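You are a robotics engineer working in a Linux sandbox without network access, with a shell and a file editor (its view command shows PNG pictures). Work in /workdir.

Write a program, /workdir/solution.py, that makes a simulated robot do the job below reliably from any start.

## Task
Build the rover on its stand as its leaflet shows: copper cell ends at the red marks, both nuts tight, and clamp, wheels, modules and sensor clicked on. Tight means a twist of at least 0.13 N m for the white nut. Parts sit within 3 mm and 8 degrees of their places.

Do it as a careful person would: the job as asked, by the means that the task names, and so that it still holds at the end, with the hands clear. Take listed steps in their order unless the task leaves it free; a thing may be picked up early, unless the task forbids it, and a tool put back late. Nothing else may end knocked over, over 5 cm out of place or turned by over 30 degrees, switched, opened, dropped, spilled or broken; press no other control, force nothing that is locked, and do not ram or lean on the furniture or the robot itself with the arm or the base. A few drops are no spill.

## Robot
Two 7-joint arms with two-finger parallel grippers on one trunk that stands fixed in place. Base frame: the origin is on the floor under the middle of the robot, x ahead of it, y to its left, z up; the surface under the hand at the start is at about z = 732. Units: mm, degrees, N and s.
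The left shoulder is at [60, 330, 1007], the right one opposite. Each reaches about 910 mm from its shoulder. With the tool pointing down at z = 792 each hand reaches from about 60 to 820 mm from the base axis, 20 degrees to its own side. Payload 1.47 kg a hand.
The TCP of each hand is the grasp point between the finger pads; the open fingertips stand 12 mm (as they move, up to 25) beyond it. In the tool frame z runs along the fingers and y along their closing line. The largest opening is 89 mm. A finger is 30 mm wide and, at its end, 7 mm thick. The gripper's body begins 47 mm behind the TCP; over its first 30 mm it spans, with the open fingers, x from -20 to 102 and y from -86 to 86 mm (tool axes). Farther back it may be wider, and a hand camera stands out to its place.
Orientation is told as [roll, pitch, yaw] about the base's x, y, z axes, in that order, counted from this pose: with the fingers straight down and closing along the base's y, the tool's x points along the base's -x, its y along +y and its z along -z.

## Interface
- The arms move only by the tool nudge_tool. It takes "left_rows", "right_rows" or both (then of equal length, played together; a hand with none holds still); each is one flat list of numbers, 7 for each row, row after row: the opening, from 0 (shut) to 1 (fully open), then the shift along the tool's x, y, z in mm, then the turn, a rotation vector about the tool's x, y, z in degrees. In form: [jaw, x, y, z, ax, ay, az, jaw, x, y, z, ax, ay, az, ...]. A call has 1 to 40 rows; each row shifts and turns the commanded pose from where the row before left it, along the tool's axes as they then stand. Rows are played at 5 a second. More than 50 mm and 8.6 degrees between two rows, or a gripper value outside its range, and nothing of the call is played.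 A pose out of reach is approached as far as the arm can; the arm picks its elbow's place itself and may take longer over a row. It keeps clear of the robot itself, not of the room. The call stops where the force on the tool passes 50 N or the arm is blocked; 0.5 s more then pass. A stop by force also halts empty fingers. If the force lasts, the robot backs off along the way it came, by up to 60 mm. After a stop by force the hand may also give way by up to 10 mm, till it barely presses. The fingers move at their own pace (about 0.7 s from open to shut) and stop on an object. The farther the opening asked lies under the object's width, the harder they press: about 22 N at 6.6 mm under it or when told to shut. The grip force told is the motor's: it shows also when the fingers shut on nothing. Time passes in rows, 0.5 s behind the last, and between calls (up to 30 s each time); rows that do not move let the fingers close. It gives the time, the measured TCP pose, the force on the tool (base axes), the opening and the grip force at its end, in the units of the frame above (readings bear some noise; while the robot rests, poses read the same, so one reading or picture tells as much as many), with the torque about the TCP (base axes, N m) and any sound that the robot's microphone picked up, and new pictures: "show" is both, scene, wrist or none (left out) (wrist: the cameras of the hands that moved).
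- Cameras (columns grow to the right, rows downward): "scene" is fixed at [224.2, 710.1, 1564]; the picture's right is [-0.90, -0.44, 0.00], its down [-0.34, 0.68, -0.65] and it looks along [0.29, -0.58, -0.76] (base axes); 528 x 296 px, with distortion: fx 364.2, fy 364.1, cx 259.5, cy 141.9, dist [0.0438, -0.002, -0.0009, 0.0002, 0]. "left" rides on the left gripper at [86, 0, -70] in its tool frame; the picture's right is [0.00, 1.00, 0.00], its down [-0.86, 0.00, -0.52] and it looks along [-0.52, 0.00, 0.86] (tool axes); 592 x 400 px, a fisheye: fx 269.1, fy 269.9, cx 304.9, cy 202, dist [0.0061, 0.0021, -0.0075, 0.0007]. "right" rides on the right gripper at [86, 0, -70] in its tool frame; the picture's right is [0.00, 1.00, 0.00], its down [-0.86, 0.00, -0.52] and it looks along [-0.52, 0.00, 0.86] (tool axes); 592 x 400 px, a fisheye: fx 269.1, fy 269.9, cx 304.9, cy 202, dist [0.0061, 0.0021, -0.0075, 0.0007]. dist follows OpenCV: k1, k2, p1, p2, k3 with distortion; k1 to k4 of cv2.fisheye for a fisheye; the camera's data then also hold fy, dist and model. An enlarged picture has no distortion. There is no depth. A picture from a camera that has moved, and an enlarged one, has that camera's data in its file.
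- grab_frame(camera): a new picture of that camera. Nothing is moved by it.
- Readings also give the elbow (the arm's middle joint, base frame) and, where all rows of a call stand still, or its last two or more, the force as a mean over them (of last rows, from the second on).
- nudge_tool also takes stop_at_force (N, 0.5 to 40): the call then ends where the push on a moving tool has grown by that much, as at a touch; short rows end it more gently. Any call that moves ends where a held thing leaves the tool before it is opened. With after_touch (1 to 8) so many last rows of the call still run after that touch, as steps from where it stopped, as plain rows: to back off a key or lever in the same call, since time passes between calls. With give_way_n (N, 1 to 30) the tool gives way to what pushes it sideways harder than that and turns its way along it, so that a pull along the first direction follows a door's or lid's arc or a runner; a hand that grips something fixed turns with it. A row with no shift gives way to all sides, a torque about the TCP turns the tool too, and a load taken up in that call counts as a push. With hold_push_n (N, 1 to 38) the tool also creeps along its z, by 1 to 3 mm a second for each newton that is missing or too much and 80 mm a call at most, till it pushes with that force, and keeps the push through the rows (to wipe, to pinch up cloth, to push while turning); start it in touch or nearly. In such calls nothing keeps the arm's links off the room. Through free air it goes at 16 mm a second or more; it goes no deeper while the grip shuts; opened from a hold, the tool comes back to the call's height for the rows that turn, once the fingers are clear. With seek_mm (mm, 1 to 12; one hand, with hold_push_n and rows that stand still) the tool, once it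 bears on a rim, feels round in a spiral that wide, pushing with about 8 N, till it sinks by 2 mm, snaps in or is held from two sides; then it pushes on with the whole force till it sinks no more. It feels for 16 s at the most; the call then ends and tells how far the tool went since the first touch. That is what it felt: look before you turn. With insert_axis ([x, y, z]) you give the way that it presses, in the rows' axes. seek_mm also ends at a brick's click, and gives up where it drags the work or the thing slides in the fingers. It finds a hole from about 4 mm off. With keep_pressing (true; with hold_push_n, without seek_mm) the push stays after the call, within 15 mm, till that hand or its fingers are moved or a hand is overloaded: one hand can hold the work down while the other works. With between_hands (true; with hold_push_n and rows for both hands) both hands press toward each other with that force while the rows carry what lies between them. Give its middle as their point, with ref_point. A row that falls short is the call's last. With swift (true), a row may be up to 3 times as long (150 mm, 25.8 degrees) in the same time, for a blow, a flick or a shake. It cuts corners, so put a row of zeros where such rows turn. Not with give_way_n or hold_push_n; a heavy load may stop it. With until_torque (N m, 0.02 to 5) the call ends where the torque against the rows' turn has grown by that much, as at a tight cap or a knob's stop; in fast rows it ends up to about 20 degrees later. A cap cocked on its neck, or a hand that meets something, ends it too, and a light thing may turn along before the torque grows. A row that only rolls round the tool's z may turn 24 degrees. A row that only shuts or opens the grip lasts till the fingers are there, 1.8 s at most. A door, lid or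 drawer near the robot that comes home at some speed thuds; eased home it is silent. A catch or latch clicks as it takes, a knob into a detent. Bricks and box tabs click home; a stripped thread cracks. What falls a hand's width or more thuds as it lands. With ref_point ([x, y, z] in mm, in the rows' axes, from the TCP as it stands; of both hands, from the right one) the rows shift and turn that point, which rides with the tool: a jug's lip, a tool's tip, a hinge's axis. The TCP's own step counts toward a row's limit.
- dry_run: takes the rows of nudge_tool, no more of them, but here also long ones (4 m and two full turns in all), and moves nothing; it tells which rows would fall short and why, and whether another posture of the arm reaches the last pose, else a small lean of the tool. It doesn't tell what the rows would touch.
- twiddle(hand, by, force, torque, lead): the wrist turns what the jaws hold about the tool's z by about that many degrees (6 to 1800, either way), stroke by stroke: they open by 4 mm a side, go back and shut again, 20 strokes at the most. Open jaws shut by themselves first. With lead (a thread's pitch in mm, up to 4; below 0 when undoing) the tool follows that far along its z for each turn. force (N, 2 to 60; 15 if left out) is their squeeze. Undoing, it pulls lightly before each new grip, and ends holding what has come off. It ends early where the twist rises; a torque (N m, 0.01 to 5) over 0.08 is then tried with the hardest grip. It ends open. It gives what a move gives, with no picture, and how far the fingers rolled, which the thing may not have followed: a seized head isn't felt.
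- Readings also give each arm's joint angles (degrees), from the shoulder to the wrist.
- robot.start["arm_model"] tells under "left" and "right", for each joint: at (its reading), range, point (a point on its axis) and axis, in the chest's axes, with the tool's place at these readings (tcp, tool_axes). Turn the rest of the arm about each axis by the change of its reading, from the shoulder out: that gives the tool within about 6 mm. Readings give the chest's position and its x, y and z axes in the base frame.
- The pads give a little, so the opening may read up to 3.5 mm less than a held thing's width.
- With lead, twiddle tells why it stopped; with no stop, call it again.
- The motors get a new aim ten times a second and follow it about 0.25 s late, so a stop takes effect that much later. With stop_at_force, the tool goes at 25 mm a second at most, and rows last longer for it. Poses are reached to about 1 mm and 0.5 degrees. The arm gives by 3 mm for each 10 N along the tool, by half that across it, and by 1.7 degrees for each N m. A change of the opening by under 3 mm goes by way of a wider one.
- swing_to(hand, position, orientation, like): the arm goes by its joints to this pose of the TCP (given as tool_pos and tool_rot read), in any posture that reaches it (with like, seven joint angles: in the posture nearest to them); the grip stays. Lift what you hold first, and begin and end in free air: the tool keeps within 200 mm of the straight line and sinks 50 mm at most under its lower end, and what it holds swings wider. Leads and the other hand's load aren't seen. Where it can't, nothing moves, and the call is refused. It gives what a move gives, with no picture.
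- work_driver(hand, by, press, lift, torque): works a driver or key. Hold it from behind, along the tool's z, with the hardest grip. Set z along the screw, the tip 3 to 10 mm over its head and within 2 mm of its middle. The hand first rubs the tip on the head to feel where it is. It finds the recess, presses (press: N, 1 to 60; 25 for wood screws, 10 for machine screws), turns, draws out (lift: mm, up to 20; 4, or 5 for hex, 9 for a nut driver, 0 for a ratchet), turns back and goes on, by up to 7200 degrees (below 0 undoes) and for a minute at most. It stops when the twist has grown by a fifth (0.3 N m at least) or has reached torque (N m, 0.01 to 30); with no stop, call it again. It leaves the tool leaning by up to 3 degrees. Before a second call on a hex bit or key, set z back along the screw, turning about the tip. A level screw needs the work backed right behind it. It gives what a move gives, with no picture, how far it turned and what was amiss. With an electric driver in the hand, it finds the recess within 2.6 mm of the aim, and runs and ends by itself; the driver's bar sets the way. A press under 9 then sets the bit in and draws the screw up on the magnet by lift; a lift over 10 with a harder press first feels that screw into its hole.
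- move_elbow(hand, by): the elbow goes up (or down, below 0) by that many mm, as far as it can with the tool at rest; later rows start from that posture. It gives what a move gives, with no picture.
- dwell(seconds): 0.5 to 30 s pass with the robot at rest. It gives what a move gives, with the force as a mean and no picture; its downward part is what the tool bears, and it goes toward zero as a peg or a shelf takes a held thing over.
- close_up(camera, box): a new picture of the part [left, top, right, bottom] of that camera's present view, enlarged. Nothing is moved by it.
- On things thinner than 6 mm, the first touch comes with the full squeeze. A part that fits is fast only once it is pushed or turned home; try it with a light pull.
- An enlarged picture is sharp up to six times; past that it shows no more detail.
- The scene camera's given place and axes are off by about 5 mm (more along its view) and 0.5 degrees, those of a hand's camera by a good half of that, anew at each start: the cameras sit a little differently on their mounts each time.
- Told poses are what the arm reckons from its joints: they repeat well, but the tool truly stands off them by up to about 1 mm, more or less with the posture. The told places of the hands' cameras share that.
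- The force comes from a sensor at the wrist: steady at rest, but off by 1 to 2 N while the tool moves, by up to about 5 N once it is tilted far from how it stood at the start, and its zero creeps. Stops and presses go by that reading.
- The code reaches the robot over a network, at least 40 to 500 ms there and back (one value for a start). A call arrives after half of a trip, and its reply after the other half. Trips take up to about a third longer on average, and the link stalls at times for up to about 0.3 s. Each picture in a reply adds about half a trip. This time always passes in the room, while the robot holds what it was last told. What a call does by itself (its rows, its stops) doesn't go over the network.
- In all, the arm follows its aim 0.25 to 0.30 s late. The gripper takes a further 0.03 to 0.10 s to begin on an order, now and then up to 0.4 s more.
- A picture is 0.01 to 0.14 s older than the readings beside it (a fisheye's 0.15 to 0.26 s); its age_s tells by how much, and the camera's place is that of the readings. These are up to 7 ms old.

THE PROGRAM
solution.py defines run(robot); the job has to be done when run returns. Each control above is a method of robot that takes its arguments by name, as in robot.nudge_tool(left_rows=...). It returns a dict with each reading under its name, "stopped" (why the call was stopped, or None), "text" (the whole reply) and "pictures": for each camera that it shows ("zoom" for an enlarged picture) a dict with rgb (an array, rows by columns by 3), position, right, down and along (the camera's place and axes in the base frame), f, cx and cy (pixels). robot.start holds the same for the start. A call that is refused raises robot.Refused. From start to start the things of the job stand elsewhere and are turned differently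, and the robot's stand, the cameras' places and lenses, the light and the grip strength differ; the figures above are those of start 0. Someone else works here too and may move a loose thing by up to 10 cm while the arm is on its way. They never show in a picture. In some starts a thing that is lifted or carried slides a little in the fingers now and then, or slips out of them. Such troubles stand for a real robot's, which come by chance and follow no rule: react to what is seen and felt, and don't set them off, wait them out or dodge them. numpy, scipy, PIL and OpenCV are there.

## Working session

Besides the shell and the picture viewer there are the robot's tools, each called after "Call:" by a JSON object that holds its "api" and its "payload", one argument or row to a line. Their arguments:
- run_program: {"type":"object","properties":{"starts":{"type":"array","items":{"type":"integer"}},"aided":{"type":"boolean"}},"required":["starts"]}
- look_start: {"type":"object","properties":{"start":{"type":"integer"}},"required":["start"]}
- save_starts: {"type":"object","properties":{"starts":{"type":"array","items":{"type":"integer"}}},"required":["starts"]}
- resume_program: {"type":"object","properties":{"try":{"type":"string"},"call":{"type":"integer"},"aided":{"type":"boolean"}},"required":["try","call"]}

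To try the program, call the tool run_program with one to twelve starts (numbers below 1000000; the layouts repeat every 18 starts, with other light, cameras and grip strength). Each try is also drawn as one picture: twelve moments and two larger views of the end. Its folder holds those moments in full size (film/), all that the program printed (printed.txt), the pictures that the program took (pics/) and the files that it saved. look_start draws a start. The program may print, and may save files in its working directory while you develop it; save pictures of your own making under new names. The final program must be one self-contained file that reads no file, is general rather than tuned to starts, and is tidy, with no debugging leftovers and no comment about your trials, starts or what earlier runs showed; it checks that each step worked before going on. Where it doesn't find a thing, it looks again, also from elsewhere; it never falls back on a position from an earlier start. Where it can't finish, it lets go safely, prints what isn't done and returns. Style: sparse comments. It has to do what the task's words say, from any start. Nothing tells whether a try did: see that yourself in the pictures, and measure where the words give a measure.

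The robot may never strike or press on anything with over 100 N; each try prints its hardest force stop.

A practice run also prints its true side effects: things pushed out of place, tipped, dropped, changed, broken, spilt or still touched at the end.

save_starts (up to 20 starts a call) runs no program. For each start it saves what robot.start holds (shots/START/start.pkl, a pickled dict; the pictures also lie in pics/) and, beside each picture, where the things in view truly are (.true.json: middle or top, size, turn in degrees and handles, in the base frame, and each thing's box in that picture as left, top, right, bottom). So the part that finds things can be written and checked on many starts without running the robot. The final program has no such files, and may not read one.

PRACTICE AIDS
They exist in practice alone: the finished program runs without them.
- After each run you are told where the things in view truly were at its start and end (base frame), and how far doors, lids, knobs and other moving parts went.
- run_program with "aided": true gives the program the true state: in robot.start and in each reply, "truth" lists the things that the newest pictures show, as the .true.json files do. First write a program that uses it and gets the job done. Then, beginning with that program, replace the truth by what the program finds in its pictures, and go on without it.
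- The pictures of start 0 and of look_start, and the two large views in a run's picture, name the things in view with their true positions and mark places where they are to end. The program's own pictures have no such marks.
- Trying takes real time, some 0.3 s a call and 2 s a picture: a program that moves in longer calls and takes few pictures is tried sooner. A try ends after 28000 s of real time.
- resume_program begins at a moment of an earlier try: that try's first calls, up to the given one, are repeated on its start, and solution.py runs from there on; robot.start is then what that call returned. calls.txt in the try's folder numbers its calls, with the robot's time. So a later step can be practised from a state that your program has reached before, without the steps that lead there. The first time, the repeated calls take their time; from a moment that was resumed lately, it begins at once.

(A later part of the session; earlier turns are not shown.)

Call:
{"api": "run_program", "payload": {
  "starts": [1,3,4,5,7,8,13,14,15,17],
  "aided": true
}}

```text
start 1: the program ran to its end; ended at 205 s after 141 calls; force stops 0; side effects: none; picture: runs/007_start1/film.png
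truly, at the start (base frame, mm): gear motor middle [676.0, 108.0, 749.0], turned -23.0 degrees; gear motor middle [707.0, 184.0, 749.0], turned 82.0 degrees; battery holder middle [484.0, -10.0, 739.0], turned 151.0 degrees; dry cell middle [471.0, -77.0, 744.0], turned -90.0 degrees; dry cell middle [471.0, -117.0, 744.0], turned -90.0 degrees; dry cell middle [483.0, -171.0, 746.0], turned 178.0 degrees; dry cell middle [427.0, -212.0, 739.0], turned 120.0 degrees; deck board middle [741.0, -100.0, 747.0], turned -88.0 degrees; motor clamp middle [482.0, 78.0, 736.0], turned -117.0 degrees; rover wheel middle [462.0, 212.0, 740.0], turned -143.0 degrees; rover wheel middle [586.0, 131.0, 740.0], turned -71.0 degrees; white nut middle [430.0, -279.0, 739.0], turned -144.0 degrees; white nut middle [583.0, -270.0, 739.0], turned -173.0 degrees; driver module middle [563.0, -205.0, 742.0], turned -166.0 degrees; controller module middle [674.0, -224.0, 739.0], turned 71.0 degrees; range sensor middle [779.0, -288.0, 746.0], turned 178.0 degrees
truly, at the end (base frame, mm): gear motor middle [676.0, 108.0, 749.0], turned -23.0 degrees; gear motor middle [707.0, 184.0, 749.0], turned 82.0 degrees; battery holder middle [484.0, -10.0, 739.0], turned 151.0 degrees; dry cell middle [471.0, -77.0, 744.0], turned -90.0 degrees; dry cell middle [471.0, -117.0, 744.0], turned -90.0 degrees; dry cell middle [483.0, -171.0, 746.0], turned 178.0 degrees; dry cell middle [427.0, -212.0, 739.0], turned 120.0 degrees; deck board middle [741.0, -100.0, 747.0], turned -88.0 degrees; motor clamp middle [482.0, 78.0, 736.0], turned -117.0 degrees; rover wheel middle [462.0, 212.0, 740.0], turned -143.0 degrees; rover wheel middle [586.0, 131.0, 740.0], turned -71.0 degrees; white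 nut middle [430.0, -279.0, 739.0], turned -144.0 degrees; white nut middle [583.0, -270.0, 739.0], turned -173.0 degrees; driver module middle [563.0, -205.0, 742.0], turned -166.0 degrees; controller module middle [674.0, -224.0, 739.0], turned 71.0 degrees; range sensor middle [779.0, -288.0, 746.0], turned 178.0 degrees
chassis [599.28571429 -48.14285714 760.        ]

start 3: the program ran to its end; ended at 164 s after 141 calls; force stops 0; side effects: none; picture: runs/007_start3/film.png
truly, at the start (base frame, mm): gear motor middle [551.0, 219.0, 749.0], turned -123.0 degrees; gear motor middle [582.0, 131.0, 749.0], turned 154.0 degrees; battery holder middle [395.0, 62.0, 739.0], turned 124.0 degrees; dry cell middle [321.0, -18.0, 739.0], turned 92.0 degrees; dry cell middle [385.0, -30.0, 746.0], turned -160.0 degrees; dry cell middle [360.0, -83.0, 744.0], turned -109.0 degrees; dry cell middle [367.0, -153.0, 745.0], turned 17.0 degrees; deck board middle [640.0, -17.0, 747.0], turned -96.0 degrees; motor clamp middle [410.0, 143.0, 736.0], turned -101.0 degrees; rover wheel middle [344.0, 246.0, 740.0], turned -19.0 degrees; rover wheel middle [463.0, 216.0, 740.0], turned -129.0 degrees; white nut middle [441.0, -189.0, 739.0], turned 87.0 degrees; white nut middle [482.0, -274.0, 739.0], turned -117.0 degrees; driver module middle [507.0, -146.0, 742.0], turned -157.0 degrees; controller module middle [494.0, -230.0, 739.0], turned 94.0 degrees; range sensor middle [548.0, -198.0, 746.0], turned 8.0 degrees
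truly, at the end (base frame, mm): gear motor middle [551.0, 219.0, 749.0], turned -123.0 degrees; gear motor middle [582.0, 131.0, 749.0], turned 154.0 degrees; battery holder middle [395.0, 62.0, 739.0], turned 124.0 degrees; dry cell middle [321.0, -18.0, 739.0], turned 92.0 degrees; dry cell middle [385.0, -30.0, 746.0], turned -160.0 degrees; dry cell middle [360.0, -83.0, 744.0], turned -109.0 degrees; dry cell middle [367.0, -153.0, 745.0], turned 17.0 degrees; deck board middle [640.0, -17.0, 747.0], turned -96.0 degrees; motor clamp middle [410.0, 143.0, 736.0], turned -101.0 degrees; rover wheel middle [344.0, 246.0, 740.0], turned -19.0 degrees; rover wheel middle [463.0, 216.0, 740.0], turned -129.0 degrees; white nut middle [441.0, -189.0, 739.0], turned 87.0 degrees; white nut middle [482.0, -274.0, 739.0], turned -117.0 degrees; driver module middle [507.0, -146.0, 742.0], turned -157.0 degrees; controller module middle [494.0, -230.0, 739.0], turned 94.0 degrees; range sensor middle [548.0, -198.0, 746.0], turned 8.0 degrees
chassis [496.2  -1.8 760. ]

start 4: the program ran to its end; ended at 168 s after 141 calls; force stops 0; side effects: none; picture: runs/007_start4/film.png
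truly, at the start (base frame, mm): gear motor middle [610.0, 262.0, 749.0], turned -118.0 degrees; gear motor middle [583.0, 182.0, 749.0], turned -32.0 degrees; battery holder middle [427.0, 103.0, 739.0], turned -2.0 degrees; dry cell middle [340.0, 58.0, 739.0], turned -170.0 degrees; dry cell middle [398.0, -14.0, 743.0], turned -76.0 degrees; dry cell middle [371.0, -53.0, 744.0], turned -90.0 degrees; dry cell middle [424.0, -224.0, 739.0], turned -104.0 degrees; deck board middle [623.0, 53.0, 747.0], turned -79.0 degrees; motor clamp middle [343.0, 178.0, 736.0], turned -26.0 degrees; rover wheel middle [401.0, 275.0, 740.0], turned -154.0 degrees; rover wheel middle [525.0, 272.0, 740.0], turned 45.0 degrees; white nut middle [486.0, -129.0, 739.0], turned -111.0 degrees; white nut middle [415.0, -131.0, 739.0], turned -95.0 degrees; driver module middle [599.0, -77.0, 742.0], turned 99.0 degrees; controller module middle [642.0, -171.0, 739.0], turned -29.0 degrees; range sensor middle [464.0, -90.0, 746.0], turned 85.0 degrees
truly, at the end (base frame, mm): gear motor middle [610.0, 262.0, 749.0], turned -118.0 degrees; gear motor middle [583.0, 182.0, 749.0], turned -32.0 degrees; battery holder middle [427.0, 103.0, 739.0], turned -2.0 degrees; dry cell middle [340.0, 58.0, 739.0], turned -170.0 degrees; dry cell middle [398.0, -14.0, 743.0], turned -76.0 degrees; dry cell middle [371.0, -53.0, 744.0], turned -90.0 degrees; dry cell middle [424.0, -224.0, 739.0], turned -104.0 degrees; deck board middle [623.0, 53.0, 747.0], turned -79.0 degrees; motor clamp middle [343.0, 178.0, 736.0], turned -26.0 degrees; rover wheel middle [401.0, 275.0, 740.0], turned -154.0 degrees; rover wheel middle [525.0, 272.0, 740.0], turned 45.0 degrees; white nut middle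 [486.0, -129.0, 739.0], turned -111.0 degrees; white nut middle [415.0, -131.0, 739.0], turned -95.0 degrees; driver module middle [599.0, -77.0, 742.0], turned 99.0 degrees; controller module middle [642.0, -171.0, 739.0], turned -29.0 degrees; range sensor middle [464.0, -90.0, 746.0], turned 85.0 degrees
chassis [500.          50.33333333 760.        ]

start 5: the program ran to its end; ended at 190 s after 141 calls; force stops 0; side effects: none; picture: runs/007_start5/film.png
truly, at the start (base frame, mm): gear motor middle [633.0, 92.0, 749.0], turned -18.0 degrees; gear motor middle [688.0, 175.0, 749.0], turned -119.0 degrees; battery holder middle [454.0, 19.0, 739.0], turned -88.0 degrees; dry cell middle [461.0, -39.0, 739.0], turned 136.0 degrees; dry cell middle [455.0, -115.0, 744.0], turned 75.0 degrees; dry cell middle [471.0, -153.0, 744.0], turned -90.0 degrees; dry cell middle [471.0, -193.0, 744.0], turned -90.0 degrees; deck board middle [721.0, -45.0, 747.0], turned -87.0 degrees; motor clamp middle [509.0, 108.0, 736.0], turned 115.0 degrees; rover wheel middle [483.0, 188.0, 740.0], turned 59.0 degrees; rover wheel middle [580.0, 230.0, 740.0], turned -93.0 degrees; white nut middle [422.0, -258.0, 739.0], turned 77.0 degrees; white nut middle [554.0, -177.0, 739.0], turned -27.0 degrees; driver module middle [674.0, -178.0, 742.0], turned -44.0 degrees; controller module middle [615.0, -236.0, 739.0], turned 120.0 degrees; range sensor middle [723.0, -223.0, 746.0], turned -175.0 degrees
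truly, at the end (base frame, mm): gear motor middle [633.0, 92.0, 749.0], turned -18.0 degrees; gear motor middle [688.0, 175.0, 749.0], turned -119.0 degrees; battery holder middle [454.0, 19.0, 739.0], turned -88.0 degrees; dry cell middle [461.0, -39.0, 739.0], turned 136.0 degrees; dry cell middle [455.0, -115.0, 744.0], turned 75.0 degrees; dry cell middle [471.0, -153.0, 744.0], turned -90.0 degrees; dry cell middle [471.0, -193.0, 744.0], turned -90.0 degrees; deck board middle [721.0, -45.0, 747.0], turned -87.0 degrees; motor clamp middle [509.0, 108.0, 736.0], turned 115.0 degrees; rover wheel middle [483.0, 188.0, 740.0], turned 59.0 degrees; rover wheel middle [580.0, 230.0, 740.0], turned -93.0 degrees; white nut middle [422.0, -258.0, 739.0], turned 77.0 degrees; white nut middle [554.0, -177.0, 739.0], turned -27.0 degrees; driver module middle [674.0, -178.0, 742.0], turned -44.0 degrees; controller module middle [615.0, -236.0, 739.0], turned 120.0 degrees; range sensor middle [723.0, -223.0, 746.0], turned -175.0 degrees
chassis [596.53846154 -50.         760.        ]

start 7: the program ran to its end; ended at 183 s after 141 calls; force stops 0; side effects: none; picture: runs/007_start7/film.png
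truly, at the start (base frame, mm): gear motor middle [392.0, 75.0, 749.0], turned -91.0 degrees; gear motor middle [638.0, 160.0, 749.0], turned 176.0 degrees; battery holder middle [462.0, 71.0, 739.0], turned -90.0 degrees; dry cell middle [450.0, -34.0, 742.0], turned -37.0 degrees; dry cell middle [364.0, -88.0, 739.0], turned -166.0 degrees; dry cell middle [420.0, -81.0, 744.0], turned -85.0 degrees; dry cell middle [393.0, -219.0, 739.0], turned -69.0 degrees; deck board middle [678.0, -12.0, 747.0], turned -77.0 degrees; motor clamp middle [439.0, 147.0, 736.0], turned -95.0 degrees; rover wheel middle [413.0, 227.0, 740.0], turned -6.0 degrees; rover wheel middle [522.0, 209.0, 740.0], turned -77.0 degrees; white nut middle [505.0, -148.0, 739.0], turned -120.0 degrees; white nut middle [480.0, -242.0, 739.0], turned -68.0 degrees; driver module middle [565.0, -167.0, 742.0], turned 52.0 degrees; controller module middle [529.0, -244.0, 739.0], turned 118.0 degrees; range sensor middle [593.0, -218.0, 746.0], turned -124.0 degrees
truly, at the end (base frame, mm): gear motor middle [392.0, 75.0, 749.0], turned -91.0 degrees; gear motor middle [638.0, 160.0, 749.0], turned 176.0 degrees; battery holder middle [462.0, 71.0, 739.0], turned -90.0 degrees; dry cell middle [450.0, -34.0, 742.0], turned -37.0 degrees; dry cell middle [364.0, -88.0, 739.0], turned -166.0 degrees; dry cell middle [420.0, -81.0, 744.0], turned -85.0 degrees; dry cell middle [393.0, -219.0, 739.0], turned -69.0 degrees; deck board middle [678.0, -12.0, 747.0], turned -77.0 degrees; motor clamp middle [439.0, 147.0, 736.0], turned -95.0 degrees; rover wheel middle [413.0, 227.0, 740.0], turned -6.0 degrees; rover wheel middle [522.0, 209.0, 740.0], turned -77.0 degrees; white nut middle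 [505.0, -148.0, 739.0], turned -120.0 degrees; white nut middle [480.0, -242.0, 739.0], turned -68.0 degrees; driver module middle [565.0, -167.0, 742.0], turned 52.0 degrees; controller module middle [529.0, -244.0, 739.0], turned 118.0 degrees; range sensor middle [593.0, -218.0, 746.0], turned -124.0 degrees
chassis [ 5.49230769e+02 -1.53846154e-01  7.60000000e+02]

start 8: the program ran to its end; ended at 218 s after 141 calls; force stops 0; side effects: none; picture: runs/007_start8/film.png
truly, at the start (base frame, mm): gear motor middle [724.0, 160.0, 749.0], turned -177.0 degrees; gear motor middle [704.0, 211.0, 749.0], turned 9.0 degrees; battery holder middle [457.0, -5.0, 739.0], turned -30.0 degrees; dry cell middle [471.0, -77.0, 744.0], turned -90.0 degrees; dry cell middle [423.0, -102.0, 739.0], turned 114.0 degrees; dry cell middle [471.0, -153.0, 744.0], turned -90.0 degrees; dry cell middle [471.0, -193.0, 744.0], turned -90.0 degrees; deck board middle [742.0, 44.0, 744.0], turned -96.0 degrees; motor clamp middle [644.0, 102.0, 736.0], turned -173.0 degrees; rover wheel middle [473.0, 176.0, 740.0], turned -97.0 degrees; rover wheel middle [570.0, 193.0, 740.0], turned 136.0 degrees; white nut middle [542.0, -248.0, 739.0], turned 39.0 degrees; white nut middle [454.0, -253.0, 739.0], turned -43.0 degrees; driver module middle [643.0, -191.0, 742.0], turned 74.0 degrees; controller module middle [658.0, -263.0, 739.0], turned -145.0 degrees; range sensor middle [708.0, -199.0, 746.0], turned -20.0 degrees
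truly, at the end (base frame, mm): gear motor middle [724.0, 160.0, 749.0], turned -177.0 degrees; gear motor middle [704.0, 211.0, 749.0], turned 9.0 degrees; battery holder middle [457.0, -5.0, 739.0], turned -30.0 degrees; dry cell middle [471.0, -77.0, 744.0], turned -90.0 degrees; dry cell middle [423.0, -102.0, 739.0], turned 114.0 degrees; dry cell middle [471.0, -153.0, 744.0], turned -90.0 degrees; dry cell middle [471.0, -193.0, 744.0], turned -90.0 degrees; deck board middle [742.0, 44.0, 744.0], turned -96.0 degrees; motor clamp middle [644.0, 102.0, 736.0], turned -173.0 degrees; rover wheel middle [473.0, 176.0, 740.0], turned -97.0 degrees; rover wheel middle [570.0, 193.0, 740.0], turned 136.0 degrees; white nut middle [542.0, -248.0, 739.0], turned 39.0 degrees; white nut middle [454.0, -253.0, 739.0], turned -43.0 degrees; driver module middle [643.0, -191.0, 742.0], turned 74.0 degrees; controller module middle [658.0, -263.0, 739.0], turned -145.0 degrees; range sensor middle [708.0, -199.0, 746.0], turned -20.0 degrees
chassis [595.23529412 -50.35294118 760.        ]

start 13: the program ran to its end; ended at 161 s after 141 calls; force stops 0; side effects: none; picture: runs/007_start13/film.png
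truly, at the start (base frame, mm): gear motor middle [600.0, 177.0, 749.0], turned -64.0 degrees; gear motor middle [621.0, 92.0, 749.0], turned -27.0 degrees; battery holder middle [358.0, 75.0, 739.0], turned 65.0 degrees; dry cell middle [371.0, -77.0, 744.0], turned -90.0 degrees; dry cell middle [423.0, -160.0, 739.0], turned -3.0 degrees; dry cell middle [371.0, -153.0, 744.0], turned -90.0 degrees; dry cell middle [395.0, -272.0, 739.0], turned 48.0 degrees; deck board middle [596.0, -47.0, 745.0], turned -85.0 degrees; motor clamp middle [430.0, 73.0, 736.0], turned -7.0 degrees; rover wheel middle [353.0, 196.0, 740.0], turned 37.0 degrees; rover wheel middle [516.0, 200.0, 740.0], turned 97.0 degrees; white nut middle [307.0, -248.0, 739.0], turned -114.0 degrees; white nut middle [527.0, -354.0, 737.0], turned -172.0 degrees; driver module middle [625.0, -197.0, 742.0], turned 68.0 degrees; controller module middle [570.0, -184.0, 739.0], turned -20.0 degrees; range sensor middle [653.0, -256.0, 746.0], turned -40.0 degrees
truly, at the end (base frame, mm): gear motor middle [600.0, 177.0, 749.0], turned -64.0 degrees; gear motor middle [621.0, 92.0, 749.0], turned -27.0 degrees; battery holder middle [358.0, 75.0, 739.0], turned 65.0 degrees; dry cell middle [371.0, -77.0, 744.0], turned -90.0 degrees; dry cell middle [423.0, -160.0, 739.0], turned -3.0 degrees; dry cell middle [371.0, -153.0, 744.0], turned -90.0 degrees; dry cell middle [395.0, -272.0, 739.0], turned 48.0 degrees; deck board middle [596.0, -47.0, 745.0], turned -85.0 degrees; motor clamp middle [430.0, 73.0, 736.0], turned -7.0 degrees; rover wheel middle [353.0, 196.0, 740.0], turned 37.0 degrees; rover wheel middle [516.0, 200.0, 740.0], turned 97.0 degrees; white nut middle [307.0,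 -248.0, 739.0], turned -114.0 degrees; white nut middle [527.0, -354.0, 737.0], turned -172.0 degrees; driver module middle [625.0, -197.0, 742.0], turned 68.0 degrees; controller module middle [570.0, -184.0, 739.0], turned -20.0 degrees; range sensor middle [653.0, -256.0, 746.0], turned -40.0 degrees
chassis [498.54545455 -52.18181818 760.        ]

start 14: the program ran to its end; ended at 199 s after 141 calls; force stops 0; side effects: none; picture: runs/007_start14/film.png
truly, at the start (base frame, mm): gear motor middle [468.0, 20.0, 749.0], turned -68.0 degrees; gear motor middle [659.0, 214.0, 749.0], turned 12.0 degrees; battery holder middle [689.0, 129.0, 739.0], turned -13.0 degrees; dry cell middle [471.0, -77.0, 744.0], turned -90.0 degrees; dry cell middle [471.0, -117.0, 744.0], turned -90.0 degrees; dry cell middle [415.0, -189.0, 739.0], turned -108.0 degrees; dry cell middle [496.0, -276.0, 739.0], turned -124.0 degrees; deck board middle [741.0, -148.0, 743.0], turned -93.0 degrees; motor clamp middle [533.0, 15.0, 736.0], turned 9.0 degrees; rover wheel middle [480.0, 147.0, 740.0], turned -10.0 degrees; rover wheel middle [569.0, 159.0, 740.0], turned 91.0 degrees; white nut middle [465.0, -326.0, 739.0], turned 128.0 degrees; white nut middle [511.0, -333.0, 738.0], turned -42.0 degrees; driver module middle [580.0, -236.0, 742.0], turned 142.0 degrees; controller module middle [730.0, -305.0, 739.0], turned -48.0 degrees; range sensor middle [579.0, -181.0, 746.0], turned -93.0 degrees
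truly, at the end (base frame, mm): gear motor middle [468.0, 20.0, 749.0], turned -68.0 degrees; gear motor middle [659.0, 214.0, 749.0], turned 12.0 degrees; battery holder middle [689.0, 129.0, 739.0], turned -13.0 degrees; dry cell middle [471.0, -77.0, 744.0], turned -90.0 degrees; dry cell middle [471.0, -117.0, 744.0], turned -90.0 degrees; dry cell middle [415.0, -189.0, 739.0], turned -108.0 degrees; dry cell middle [496.0, -276.0, 739.0], turned -124.0 degrees; deck board middle [741.0, -148.0, 743.0], turned -93.0 degrees; motor clamp middle [533.0, 15.0, 736.0], turned 9.0 degrees; rover wheel middle [480.0, 147.0, 740.0], turned -10.0 degrees; rover wheel middle [569.0, 159.0, 740.0], turned 91.0 degrees; white nut middle [465.0, -326.0, 739.0], turned 128.0 degrees; white nut middle [511.0, -333.0, 738.0], turned -42.0 degrees; driver module middle [580.0, -236.0, 742.0], turned 142.0 degrees; controller module middle [730.0, -305.0, 739.0], turned -48.0 degrees; range sensor middle [579.0, -181.0, 746.0], turned -93.0 degrees
chassis [601.5 -48.5 760. ]

start 15: the program ran to its end; ended at 162 s after 141 calls; force stops 0; side effects: none; picture: runs/007_start15/film.png
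truly, at the start (base frame, mm): gear motor middle [779.0, 176.0, 749.0], turned 92.0 degrees; gear motor middle [705.0, 260.0, 749.0], turned 48.0 degrees; battery holder middle [539.0, 109.0, 739.0], turned -162.0 degrees; dry cell middle [458.0, -5.0, 739.0], turned 161.0 degrees; dry cell middle [521.0, -17.0, 744.0], turned -90.0 degrees; dry cell middle [476.0, -69.0, 739.0], turned -115.0 degrees; dry cell middle [610.0, -164.0, 739.0], turned -19.0 degrees; deck board middle [775.0, -12.0, 745.0], turned -94.0 degrees; motor clamp middle [459.0, 198.0, 736.0], turned 179.0 degrees; rover wheel middle [520.0, 284.0, 740.0], turned -25.0 degrees; rover wheel middle [562.0, 198.0, 740.0], turned 78.0 degrees; white nut middle [568.0, -107.0, 739.0], turned 86.0 degrees; white nut middle [517.0, -180.0, 739.0], turned 95.0 degrees; driver module middle [625.0, -108.0, 742.0], turned 86.0 degrees; controller module middle [741.0, -183.0, 739.0], turned 94.0 degrees; range sensor middle [724.0, -143.0, 746.0], turned -97.0 degrees
truly, at the end (base frame, mm): gear motor middle [779.0, 176.0, 749.0], turned 92.0 degrees; gear motor middle [705.0, 260.0, 749.0], turned 48.0 degrees; battery holder middle [539.0, 109.0, 739.0], turned -162.0 degrees; dry cell middle [458.0, -5.0, 739.0], turned 161.0 degrees; dry cell middle [521.0, -17.0, 744.0], turned -90.0 degrees; dry cell middle [476.0, -69.0, 739.0], turned -115.0 degrees; dry cell middle [610.0, -164.0, 739.0], turned -19.0 degrees; deck board middle [775.0, -12.0, 745.0], turned -94.0 degrees; motor clamp middle [459.0, 198.0, 736.0], turned 179.0 degrees; rover wheel middle [520.0, 284.0, 740.0], turned -25.0 degrees; rover wheel middle [562.0, 198.0, 740.0], turned 78.0 degrees; white nut middle [568.0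, -107.0, 739.0], turned 86.0 degrees; white nut middle [517.0, -180.0, 739.0], turned 95.0 degrees; driver module middle [625.0, -108.0, 742.0], turned 86.0 degrees; controller module middle [741.0, -183.0, 739.0], turned 94.0 degrees; range sensor middle [724.0, -143.0, 746.0], turned -97.0 degrees
chassis [645.  52. 760.]

start 17: the program ran to its end; ended at 164 s after 141 calls; force stops 0; side effects: none; picture: runs/007_start17/film.png
truly, at the start (base frame, mm): gear motor middle [600.0, 69.0, 749.0], turned 37.0 degrees; gear motor middle [574.0, 148.0, 749.0], turned -73.0 degrees; battery holder middle [348.0, 27.0, 739.0], turned -83.0 degrees; dry cell middle [391.0, -56.0, 743.0], turned 131.0 degrees; dry cell middle [309.0, -173.0, 739.0], turned -46.0 degrees; dry cell middle [371.0, -153.0, 744.0], turned -90.0 degrees; dry cell middle [371.0, -193.0, 744.0], turned -90.0 degrees; deck board middle [616.0, -150.0, 743.0], turned -80.0 degrees; motor clamp middle [455.0, 109.0, 736.0], turned 109.0 degrees; rover wheel middle [398.0, 190.0, 740.0], turned 150.0 degrees; rover wheel middle [500.0, 178.0, 740.0], turned 5.0 degrees; white nut middle [343.0, -312.0, 739.0], turned 151.0 degrees; white nut middle [488.0, -294.0, 739.0], turned -101.0 degrees; driver module middle [431.0, -216.0, 742.0], turned 91.0 degrees; controller module middle [576.0, -274.0, 739.0], turned -1.0 degrees; range sensor middle [487.0, -213.0, 746.0], turned -80.0 degrees
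truly, at the end (base frame, mm): gear motor middle [600.0, 69.0, 749.0], turned 37.0 degrees; gear motor middle [574.0, 148.0, 749.0], turned -73.0 degrees; battery holder middle [348.0, 27.0, 739.0], turned -83.0 degrees; dry cell middle [391.0, -56.0, 743.0], turned 131.0 degrees; dry cell middle [309.0, -173.0, 739.0], turned -46.0 degrees; dry cell middle [371.0, -153.0, 744.0], turned -90.0 degrees; dry cell middle [371.0, -193.0, 744.0], turned -90.0 degrees; deck board middle [616.0, -150.0, 743.0], turned -80.0 degrees; motor clamp middle [455.0, 109.0, 736.0], turned 109.0 degrees; rover wheel middle [398.0, 190.0, 740.0], turned 150.0 degrees; rover wheel middle [500.0, 178.0, 740.0], turned 5.0 degrees; white nut middle [343.0, -312.0, 739.0], turned 151.0 degrees; white nut middle [488.0, -294.0, 739.0], turned -101.0 degrees; driver module middle [431.0, -216.0, 742.0], turned 91.0 degrees; controller module middle [576.0, -274.0, 739.0], turned -1.0 degrees; range sensor middle [487.0, -213.0, 746.0], turned -80.0 degrees
chassis [501.  -54.5 760. ]
```

```bash
cd /workdir; ls -la --time-style=full-iso runs/007*/data.pkl; cat runs/007_start3/fine.txt
```

```text
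-rw-r--r-- 1 agent agent 51981504 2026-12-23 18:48:35.134455069 +0000 runs/007_start1/data.pkl
-rw-r--r-- 1 agent agent 51981496 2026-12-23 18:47:11.738451552 +0000 runs/007_start13/data.pkl
-rw-r--r-- 1 agent agent 51981504 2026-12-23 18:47:18.006451816 +0000 runs/007_start14/data.pkl
-rw-r--r-- 1 agent agent 51981504 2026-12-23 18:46:31.910449872 +0000 runs/007_start15/data.pkl
-rw-r--r-- 1 agent agent 51981496 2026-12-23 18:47:23.930452066 +0000 runs/007_start17/data.pkl
-rw-r--r-- 1 agent agent 51981488 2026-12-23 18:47:13.606451631 +0000 runs/007_start3/data.pkl
-rw-r--r-- 1 agent agent 51981488 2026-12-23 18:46:50.686450664 +0000 runs/007_start4/data.pkl
-rw-r--r-- 1 agent agent 51981488 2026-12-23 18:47:08.678451423 +0000 runs/007_start5/data.pkl
-rw-r--r-- 1 agent agent 51981496 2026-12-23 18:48:21.674454502 +0000 runs/007_start7/data.pkl
-rw-r--r-- 1 agent agent 51981496 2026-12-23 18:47:59.986453587 +0000 runs/007_start8/data.pkl
*start [ 479.3 -150.6  899.7] [  -0.4   -0.3 -119.9] [ 480.1  -149.62  898.26]
x+0.3 [ 479.6 -150.6  899.6] [  -0.4   -0.4 -119.8] 
x+0.3 [ 479.6 -150.6  899.6] [  -0.4   -0.4 -119.8] 
x+0.3 [ 481.  -150.3  899.5] [  -0.4   -0.4 -119.8] 
x+0.3 [ 481.  -150.4  899.5] [  -0.4   -0.4 -119.8] 
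x+0.3 [ 481.  -150.4  899.5] [  -0.4   -0.4 -119.8] 
x+0.3 [ 482.1 -150.7  899.3] [  -0.4   -0.4 -119.8] 
x+0.3 [ 482.  -150.6  899.3] [  -0.4   -0.4 -119.8] 
x+0.3 [ 482.  -150.6  899.3] [  -0.4   -0.4 -119.8] 
* [ 482.  -150.6  899.3] [  -0.4   -0.4 -119.8] [ 482.43 -149.47  898.4 ]
x-0.9 [ 482.  -150.6  899.3] [  -0.4   -0.4 -119.8] 
x-0.9 [ 480.5 -151.2  899.4] [  -0.4   -0.4 -119.8] 
x-0.9 [ 479.6 -150.7  899.3] [  -0.4   -0.4 -119.8] 
* [ 479.6 -150.7  899.3] [  -0.4   -0.4 -119.8] [ 480.23 -149.76  898.59]
y+0.3 with bob [ 479.5 -150.7  899.8] [  -0.4   -0.4 -119.8] 
y+0.3 with bob [ 479.6 -150.   899.3] [  -0.4   -0.4 -119.8] 
y+0.3 with bob [ 479.2 -150.1  899.8] [  -0.4   -0.4 -119.8] 
y+0.3 with bob [ 479.3 -150.   899.9] [  -0.4   -0.4 -119.8] 
* [ 479.3 -150.   899.9] [  -0.4   -0.4 -119.8] [ 480.3  -148.95  898.9 ]
*z-20 [ 479.  -149.6  879.6] [  -0.4   -0.4 -119.8] [ 479.58 -148.58  878.74]
*z20 [ 479.  -149.4  899.7] [  -0.4   -0.4 -119.8] [ 479.72 -148.63  898.76]
*z-20 [ 479.5 -149.3  879.3] [  -0.4   -0.4 -119.8] [ 480.27 -148.48  878.64]
*z20 [ 479.3 -149.4  899.6] [  -0.3   -0.2 -119.8] [ 480.   -148.57  898.48]
```

```bash
cd /workdir && ls && wc -l src/*.py dev/*.py && cat src/a_geom.py src/b_view.py
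```

```text
__pycache__
dev
pics
runs
shots
solution.py
src
start0
  164 src/a_geom.py
   51 src/b_view.py
   31 src/c_edge.py
   59 src/e_arm.py
  115 src/f_hand.py
   83 dev/base.py
   65 dev/collect1.py
   15 dev/d1.py
   32 dev/d2.py
   43 dev/dims.py
   12 dev/k1.py
    8 dev/k2.py
   17 dev/mont.py
   16 dev/ortho.py
  711 total
"""Builds the rover kit on its stand. Parts are found by fitting solid models to hand-camera pictures."""
import itertools

import cv2
import numpy as np
from scipy import ndimage
from scipy.spatial.transform import Rotation

# ---------------------------------------------------------------- geometry (mm, degrees)

X, Y, Z = np.eye(3)
DOWN = np.diag([-1.0, 1.0, -1.0])


def unit(v):
    return v / np.maximum(np.linalg.norm(v, axis=-1, keepdims=True), 1e-9)


def turn(vector):
    return Rotation.from_rotvec(vector, degrees=True).as_matrix()


def turn_of(matrix):
    return Rotation.from_matrix(matrix).as_rotvec(degrees=True)


def frame(position=(0, 0, 0), axes=None):
    T = np.eye(4)
    T[:3, 3] = position
    if axes is not None:
        T[:3, :3] = axes
    return T


def inverse(T):
    return frame(-T[:3, :3].T @ T[:3, 3], T[:3, :3].T)


def apply(T, points):
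    return np.asarray(points, float) @ T[:3, :3].T + T[:3, 3]


def shifted(T, by):
    return frame(T[:3, 3] + by, T[:3, :3])


def turned(T, vector, about=None):
    about = T[:3, 3] if about is None else about
    R = turn(vector)
    return frame(about + R @ (T[:3, 3] - about), R @ T[:3, :3])


def apart(A, B):
    return np.linalg.norm(A[:3, 3] - B[:3, 3]), np.linalg.norm(turn_of(A[:3, :3].T @ B[:3, :3]))


def heading(v):
    return np.degrees(np.arctan2(v[1], v[0]))


def hand_axes(yaw, lean=0.0):
    """Fingers down at lean 0; a positive lean raises the camera's side."""
    return turn(Z * yaw) @ turn(Y * lean) @ DOWN


class Shape:
    """Boxes and cylinders, with marks that only show as edges."""

    def __init__(self):
        self.boxes, self.rods, self.lines, self.rings = [], [], [], []

    def box(self, x, y, z, tint, edges=True):
        lo, hi = np.sort(np.array([x, y, z], float), axis=1).T
        self.boxes.append((lo, hi, tint))
        for k in range(3 * edges):
            for a, b in itertools.product((lo, hi), repeat=2):
                p, q = lo.copy(), hi.copy()
                p[k - 1] = q[k - 1] = a[k - 1]
                p[k - 2] = q[k - 2] = b[k - 2]
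                self.lines.append((p, q))
        return self

    def rod(self, axis, centre, radius, length, tint):
        centre = np.array(centre, float)
        self.rods.append((axis, centre, radius, length / 2, tint))
        for side in (-0.5, 0.5):
            self.ring(axis, centre + np.eye(3)[axis] * side * length, radius)
        return self

    def ring(self, axis, centre, radius):
        self.rings.append((axis, np.array(centre, float), radius))
        return self

    def outline(self, x, y, z):
        corners = np.array([(x[0], y[0], z), (x[1], y[0], z), (x[1], y[1], z), (x[0], y[1], z)], float)
        self.lines += [(corners[k - 1], corners[k]) for k in range(4)]
        return self

    def pocket(self, x, y, inner, wall, floor, top, bevel, tint):
        def span(grow):
            return (x - inner[0] / 2 - grow, x + inner[0] / 2 + grow), (y - inner[1] / 2 - grow, y + inner[1] / 2 + grow)

        (ox, oy), (ix, iy) = span(wall), span(bevel)
        for k in (0, 1):
            self.box((ox[k], ix[k]), oy, (floor, top), tint, False).box(ox, (oy[k], iy[k]), (floor, top), tint, False)
        self.lines += [(np.array([a, b, floor]), np.array([a, b, top])) for a in ox for b in oy]
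        return self.outline(ox, oy, floor).outline(ox, oy, top).outline(ix, iy, top)

    def bounds(self):
        half = [np.where(np.arange(3) == axis, h, r) for axis, _, r, h, _ in self.rods]
        return ([(lo, hi) for lo, hi, _ in self.boxes]
                + [(rod[1] - h, rod[1] + h) for rod, h in zip(self.rods, half)])

    def extent(self):
        lo, hi = zip(*self.bounds())
        return np.min(lo, 0), np.max(hi, 0)

    def edge_points(self, eye, step):
        lines = list(self.lines)
        for axis, centre, radius, half, _ in self.rods:
            along = np.eye(3)[axis]
            out = (eye - centre) * (1 - along)
            cos = min(radius / max(np.linalg.norm(out), 1e-6), 1.0)
            for side in (-1, 1):
                p = centre + radius * (unit(out) * cos + side * np.cross(along, unit(out)) * np.sqrt(1 - cos ** 2))
                lines.append((p - half * along, p + half * along))
        points, tangents = [], []
        for p, q in lines:
            n = int(np.linalg.norm(q - p) / step + 0.37)
            points.append(p + (np.arange(n)[:, None] + 0.5) / max(n, 1) * (q - p))
            tangents.append(np.tile(unit(q - p), (n, 1)))
        for axis, centre, radius in self.rings:
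            a = np.linspace(0, 2 * np.pi, max(16, int(6.3 * radius / step + 0.37)), endpoint=False)[:, None]
            u, v = np.eye(3)[axis - 2], np.eye(3)[axis - 1]
            points.append(centre + radius * (np.cos(a) * u + np.sin(a) * v))
            tangents.append(np.cos(a) * v - np.sin(a) * u)
        return np.vstack(points), np.vstack(tangents)

    def cast(self, eye, points, grow=0.0):
        """Where the lines from eye to points first meet the shape (1 = at the point), and its tint there."""
        d = points - eye
        d = np.where(np.abs(d) < 1e-9, 1e-9, d)
        first, tints = np.full(len(d), np.inf), np.full(len(d), -1)

        def meet(enter, leave, tint):
            hit = (enter < leave) & (enter > 0) & (enter < first)
            first[hit], tints[hit] = enter[hit], tint

        for lo, hi, tint in self.boxes:
            a, b = (lo - grow - eye) / d, (hi + grow - eye) / d
            meet(np.minimum(a, b).max(1), np.maximum(a, b).min(1), tint)
        for axis, centre, radius, half, tint in self.rods:
            across = np.arange(3) != axis
            o, e = (eye - centre)[across], d[:, across]
            ee = (e ** 2).sum(1)
            mid = -(e @ o) / ee
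            reach = np.sqrt(np.maximum(mid ** 2 - (o @ o - (radius + grow) ** 2) / ee, 0))
            a, b = ((centre[axis] + s * (half + grow) - eye[axis]) / d[:, axis] for s in (-1, 1))
            meet(np.maximum(mid - reach, np.minimum(a, b)), np.minimum(mid + reach, np.maximum(a, b)), tint)
        return first, tints


def both(half):
    return -half, half


class View:
    """A picture with its camera's pose (columns: right, down, along) and the fingers that cover part of it."""

    def __init__(self, picture, camera, covers=()):
        self.lens = {k: v for k, v in picture.items() if k != "rgb"}
        self.image = picture["rgb"].astype(np.float32)
        self.image /= max(np.percentile(self.image, 70), 20.0)
        self.camera, self.covers = camera, list(covers)

    @property
    def eye(self):
        return self.camera[:3, 3]

    def project(self, points):
        lens = self.lens
        x, y, z = np.moveaxis((points - self.eye) @ self.camera[:3, :3], -1, 0)
        if lens.get("model") == "fisheye":
            r = np.maximum(np.hypot(x, y), 1e-9)
            t = np.arctan2(r, z)
            scale = t * np.polyval([*lens["dist"][::-1], 1], t * t) / r
        else:
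            scale = 1 / np.maximum(z, 1e-3)
        return np.stack([lens["cx"] + lens["f"] * x * scale, lens["cy"] + lens.get("fy", lens["f"]) * y * scale], -1)

    def shows(self, points, margin=6):
        u, v = np.moveaxis(self.project(points), -1, 0)
        rows, columns = self.image.shape[:2]
        inside = (u > margin) & (v > margin) & (u < columns - margin) & (v < rows - margin)
        return inside & (unit(points - self.eye) @ self.camera[:3, 2] > 0.52)

    def hides(self, points, others=()):
        hidden = np.zeros(len(points), bool)
        for shapes, grow in ((self.covers, 0.8), (others, -0.05)):
            for shape, pose in shapes:
                back = inverse(pose)
                hidden |= shape.cast(apply(back, self.eye), apply(back, points), grow)[0] < 1
        return hidden

    def pixel_size(self, points):
        return np.median(np.linalg.norm(points - self.eye, axis=-1)) / self.lens["f"]

    def sample(self, points):
        uv = self.project(points).astype(np.float32)
        return cv2.remap(self.image, uv[..., 0], uv[..., 1], cv2.INTER_LINEAR, borderMode=cv2.BORDER_REPLICATE)


def told_camera(picture):
    axes = Rotation.from_matrix(np.column_stack([picture[k] for k in ("right", "down", "along")])).as_matrix()
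    return frame(picture["position"], axes)
```

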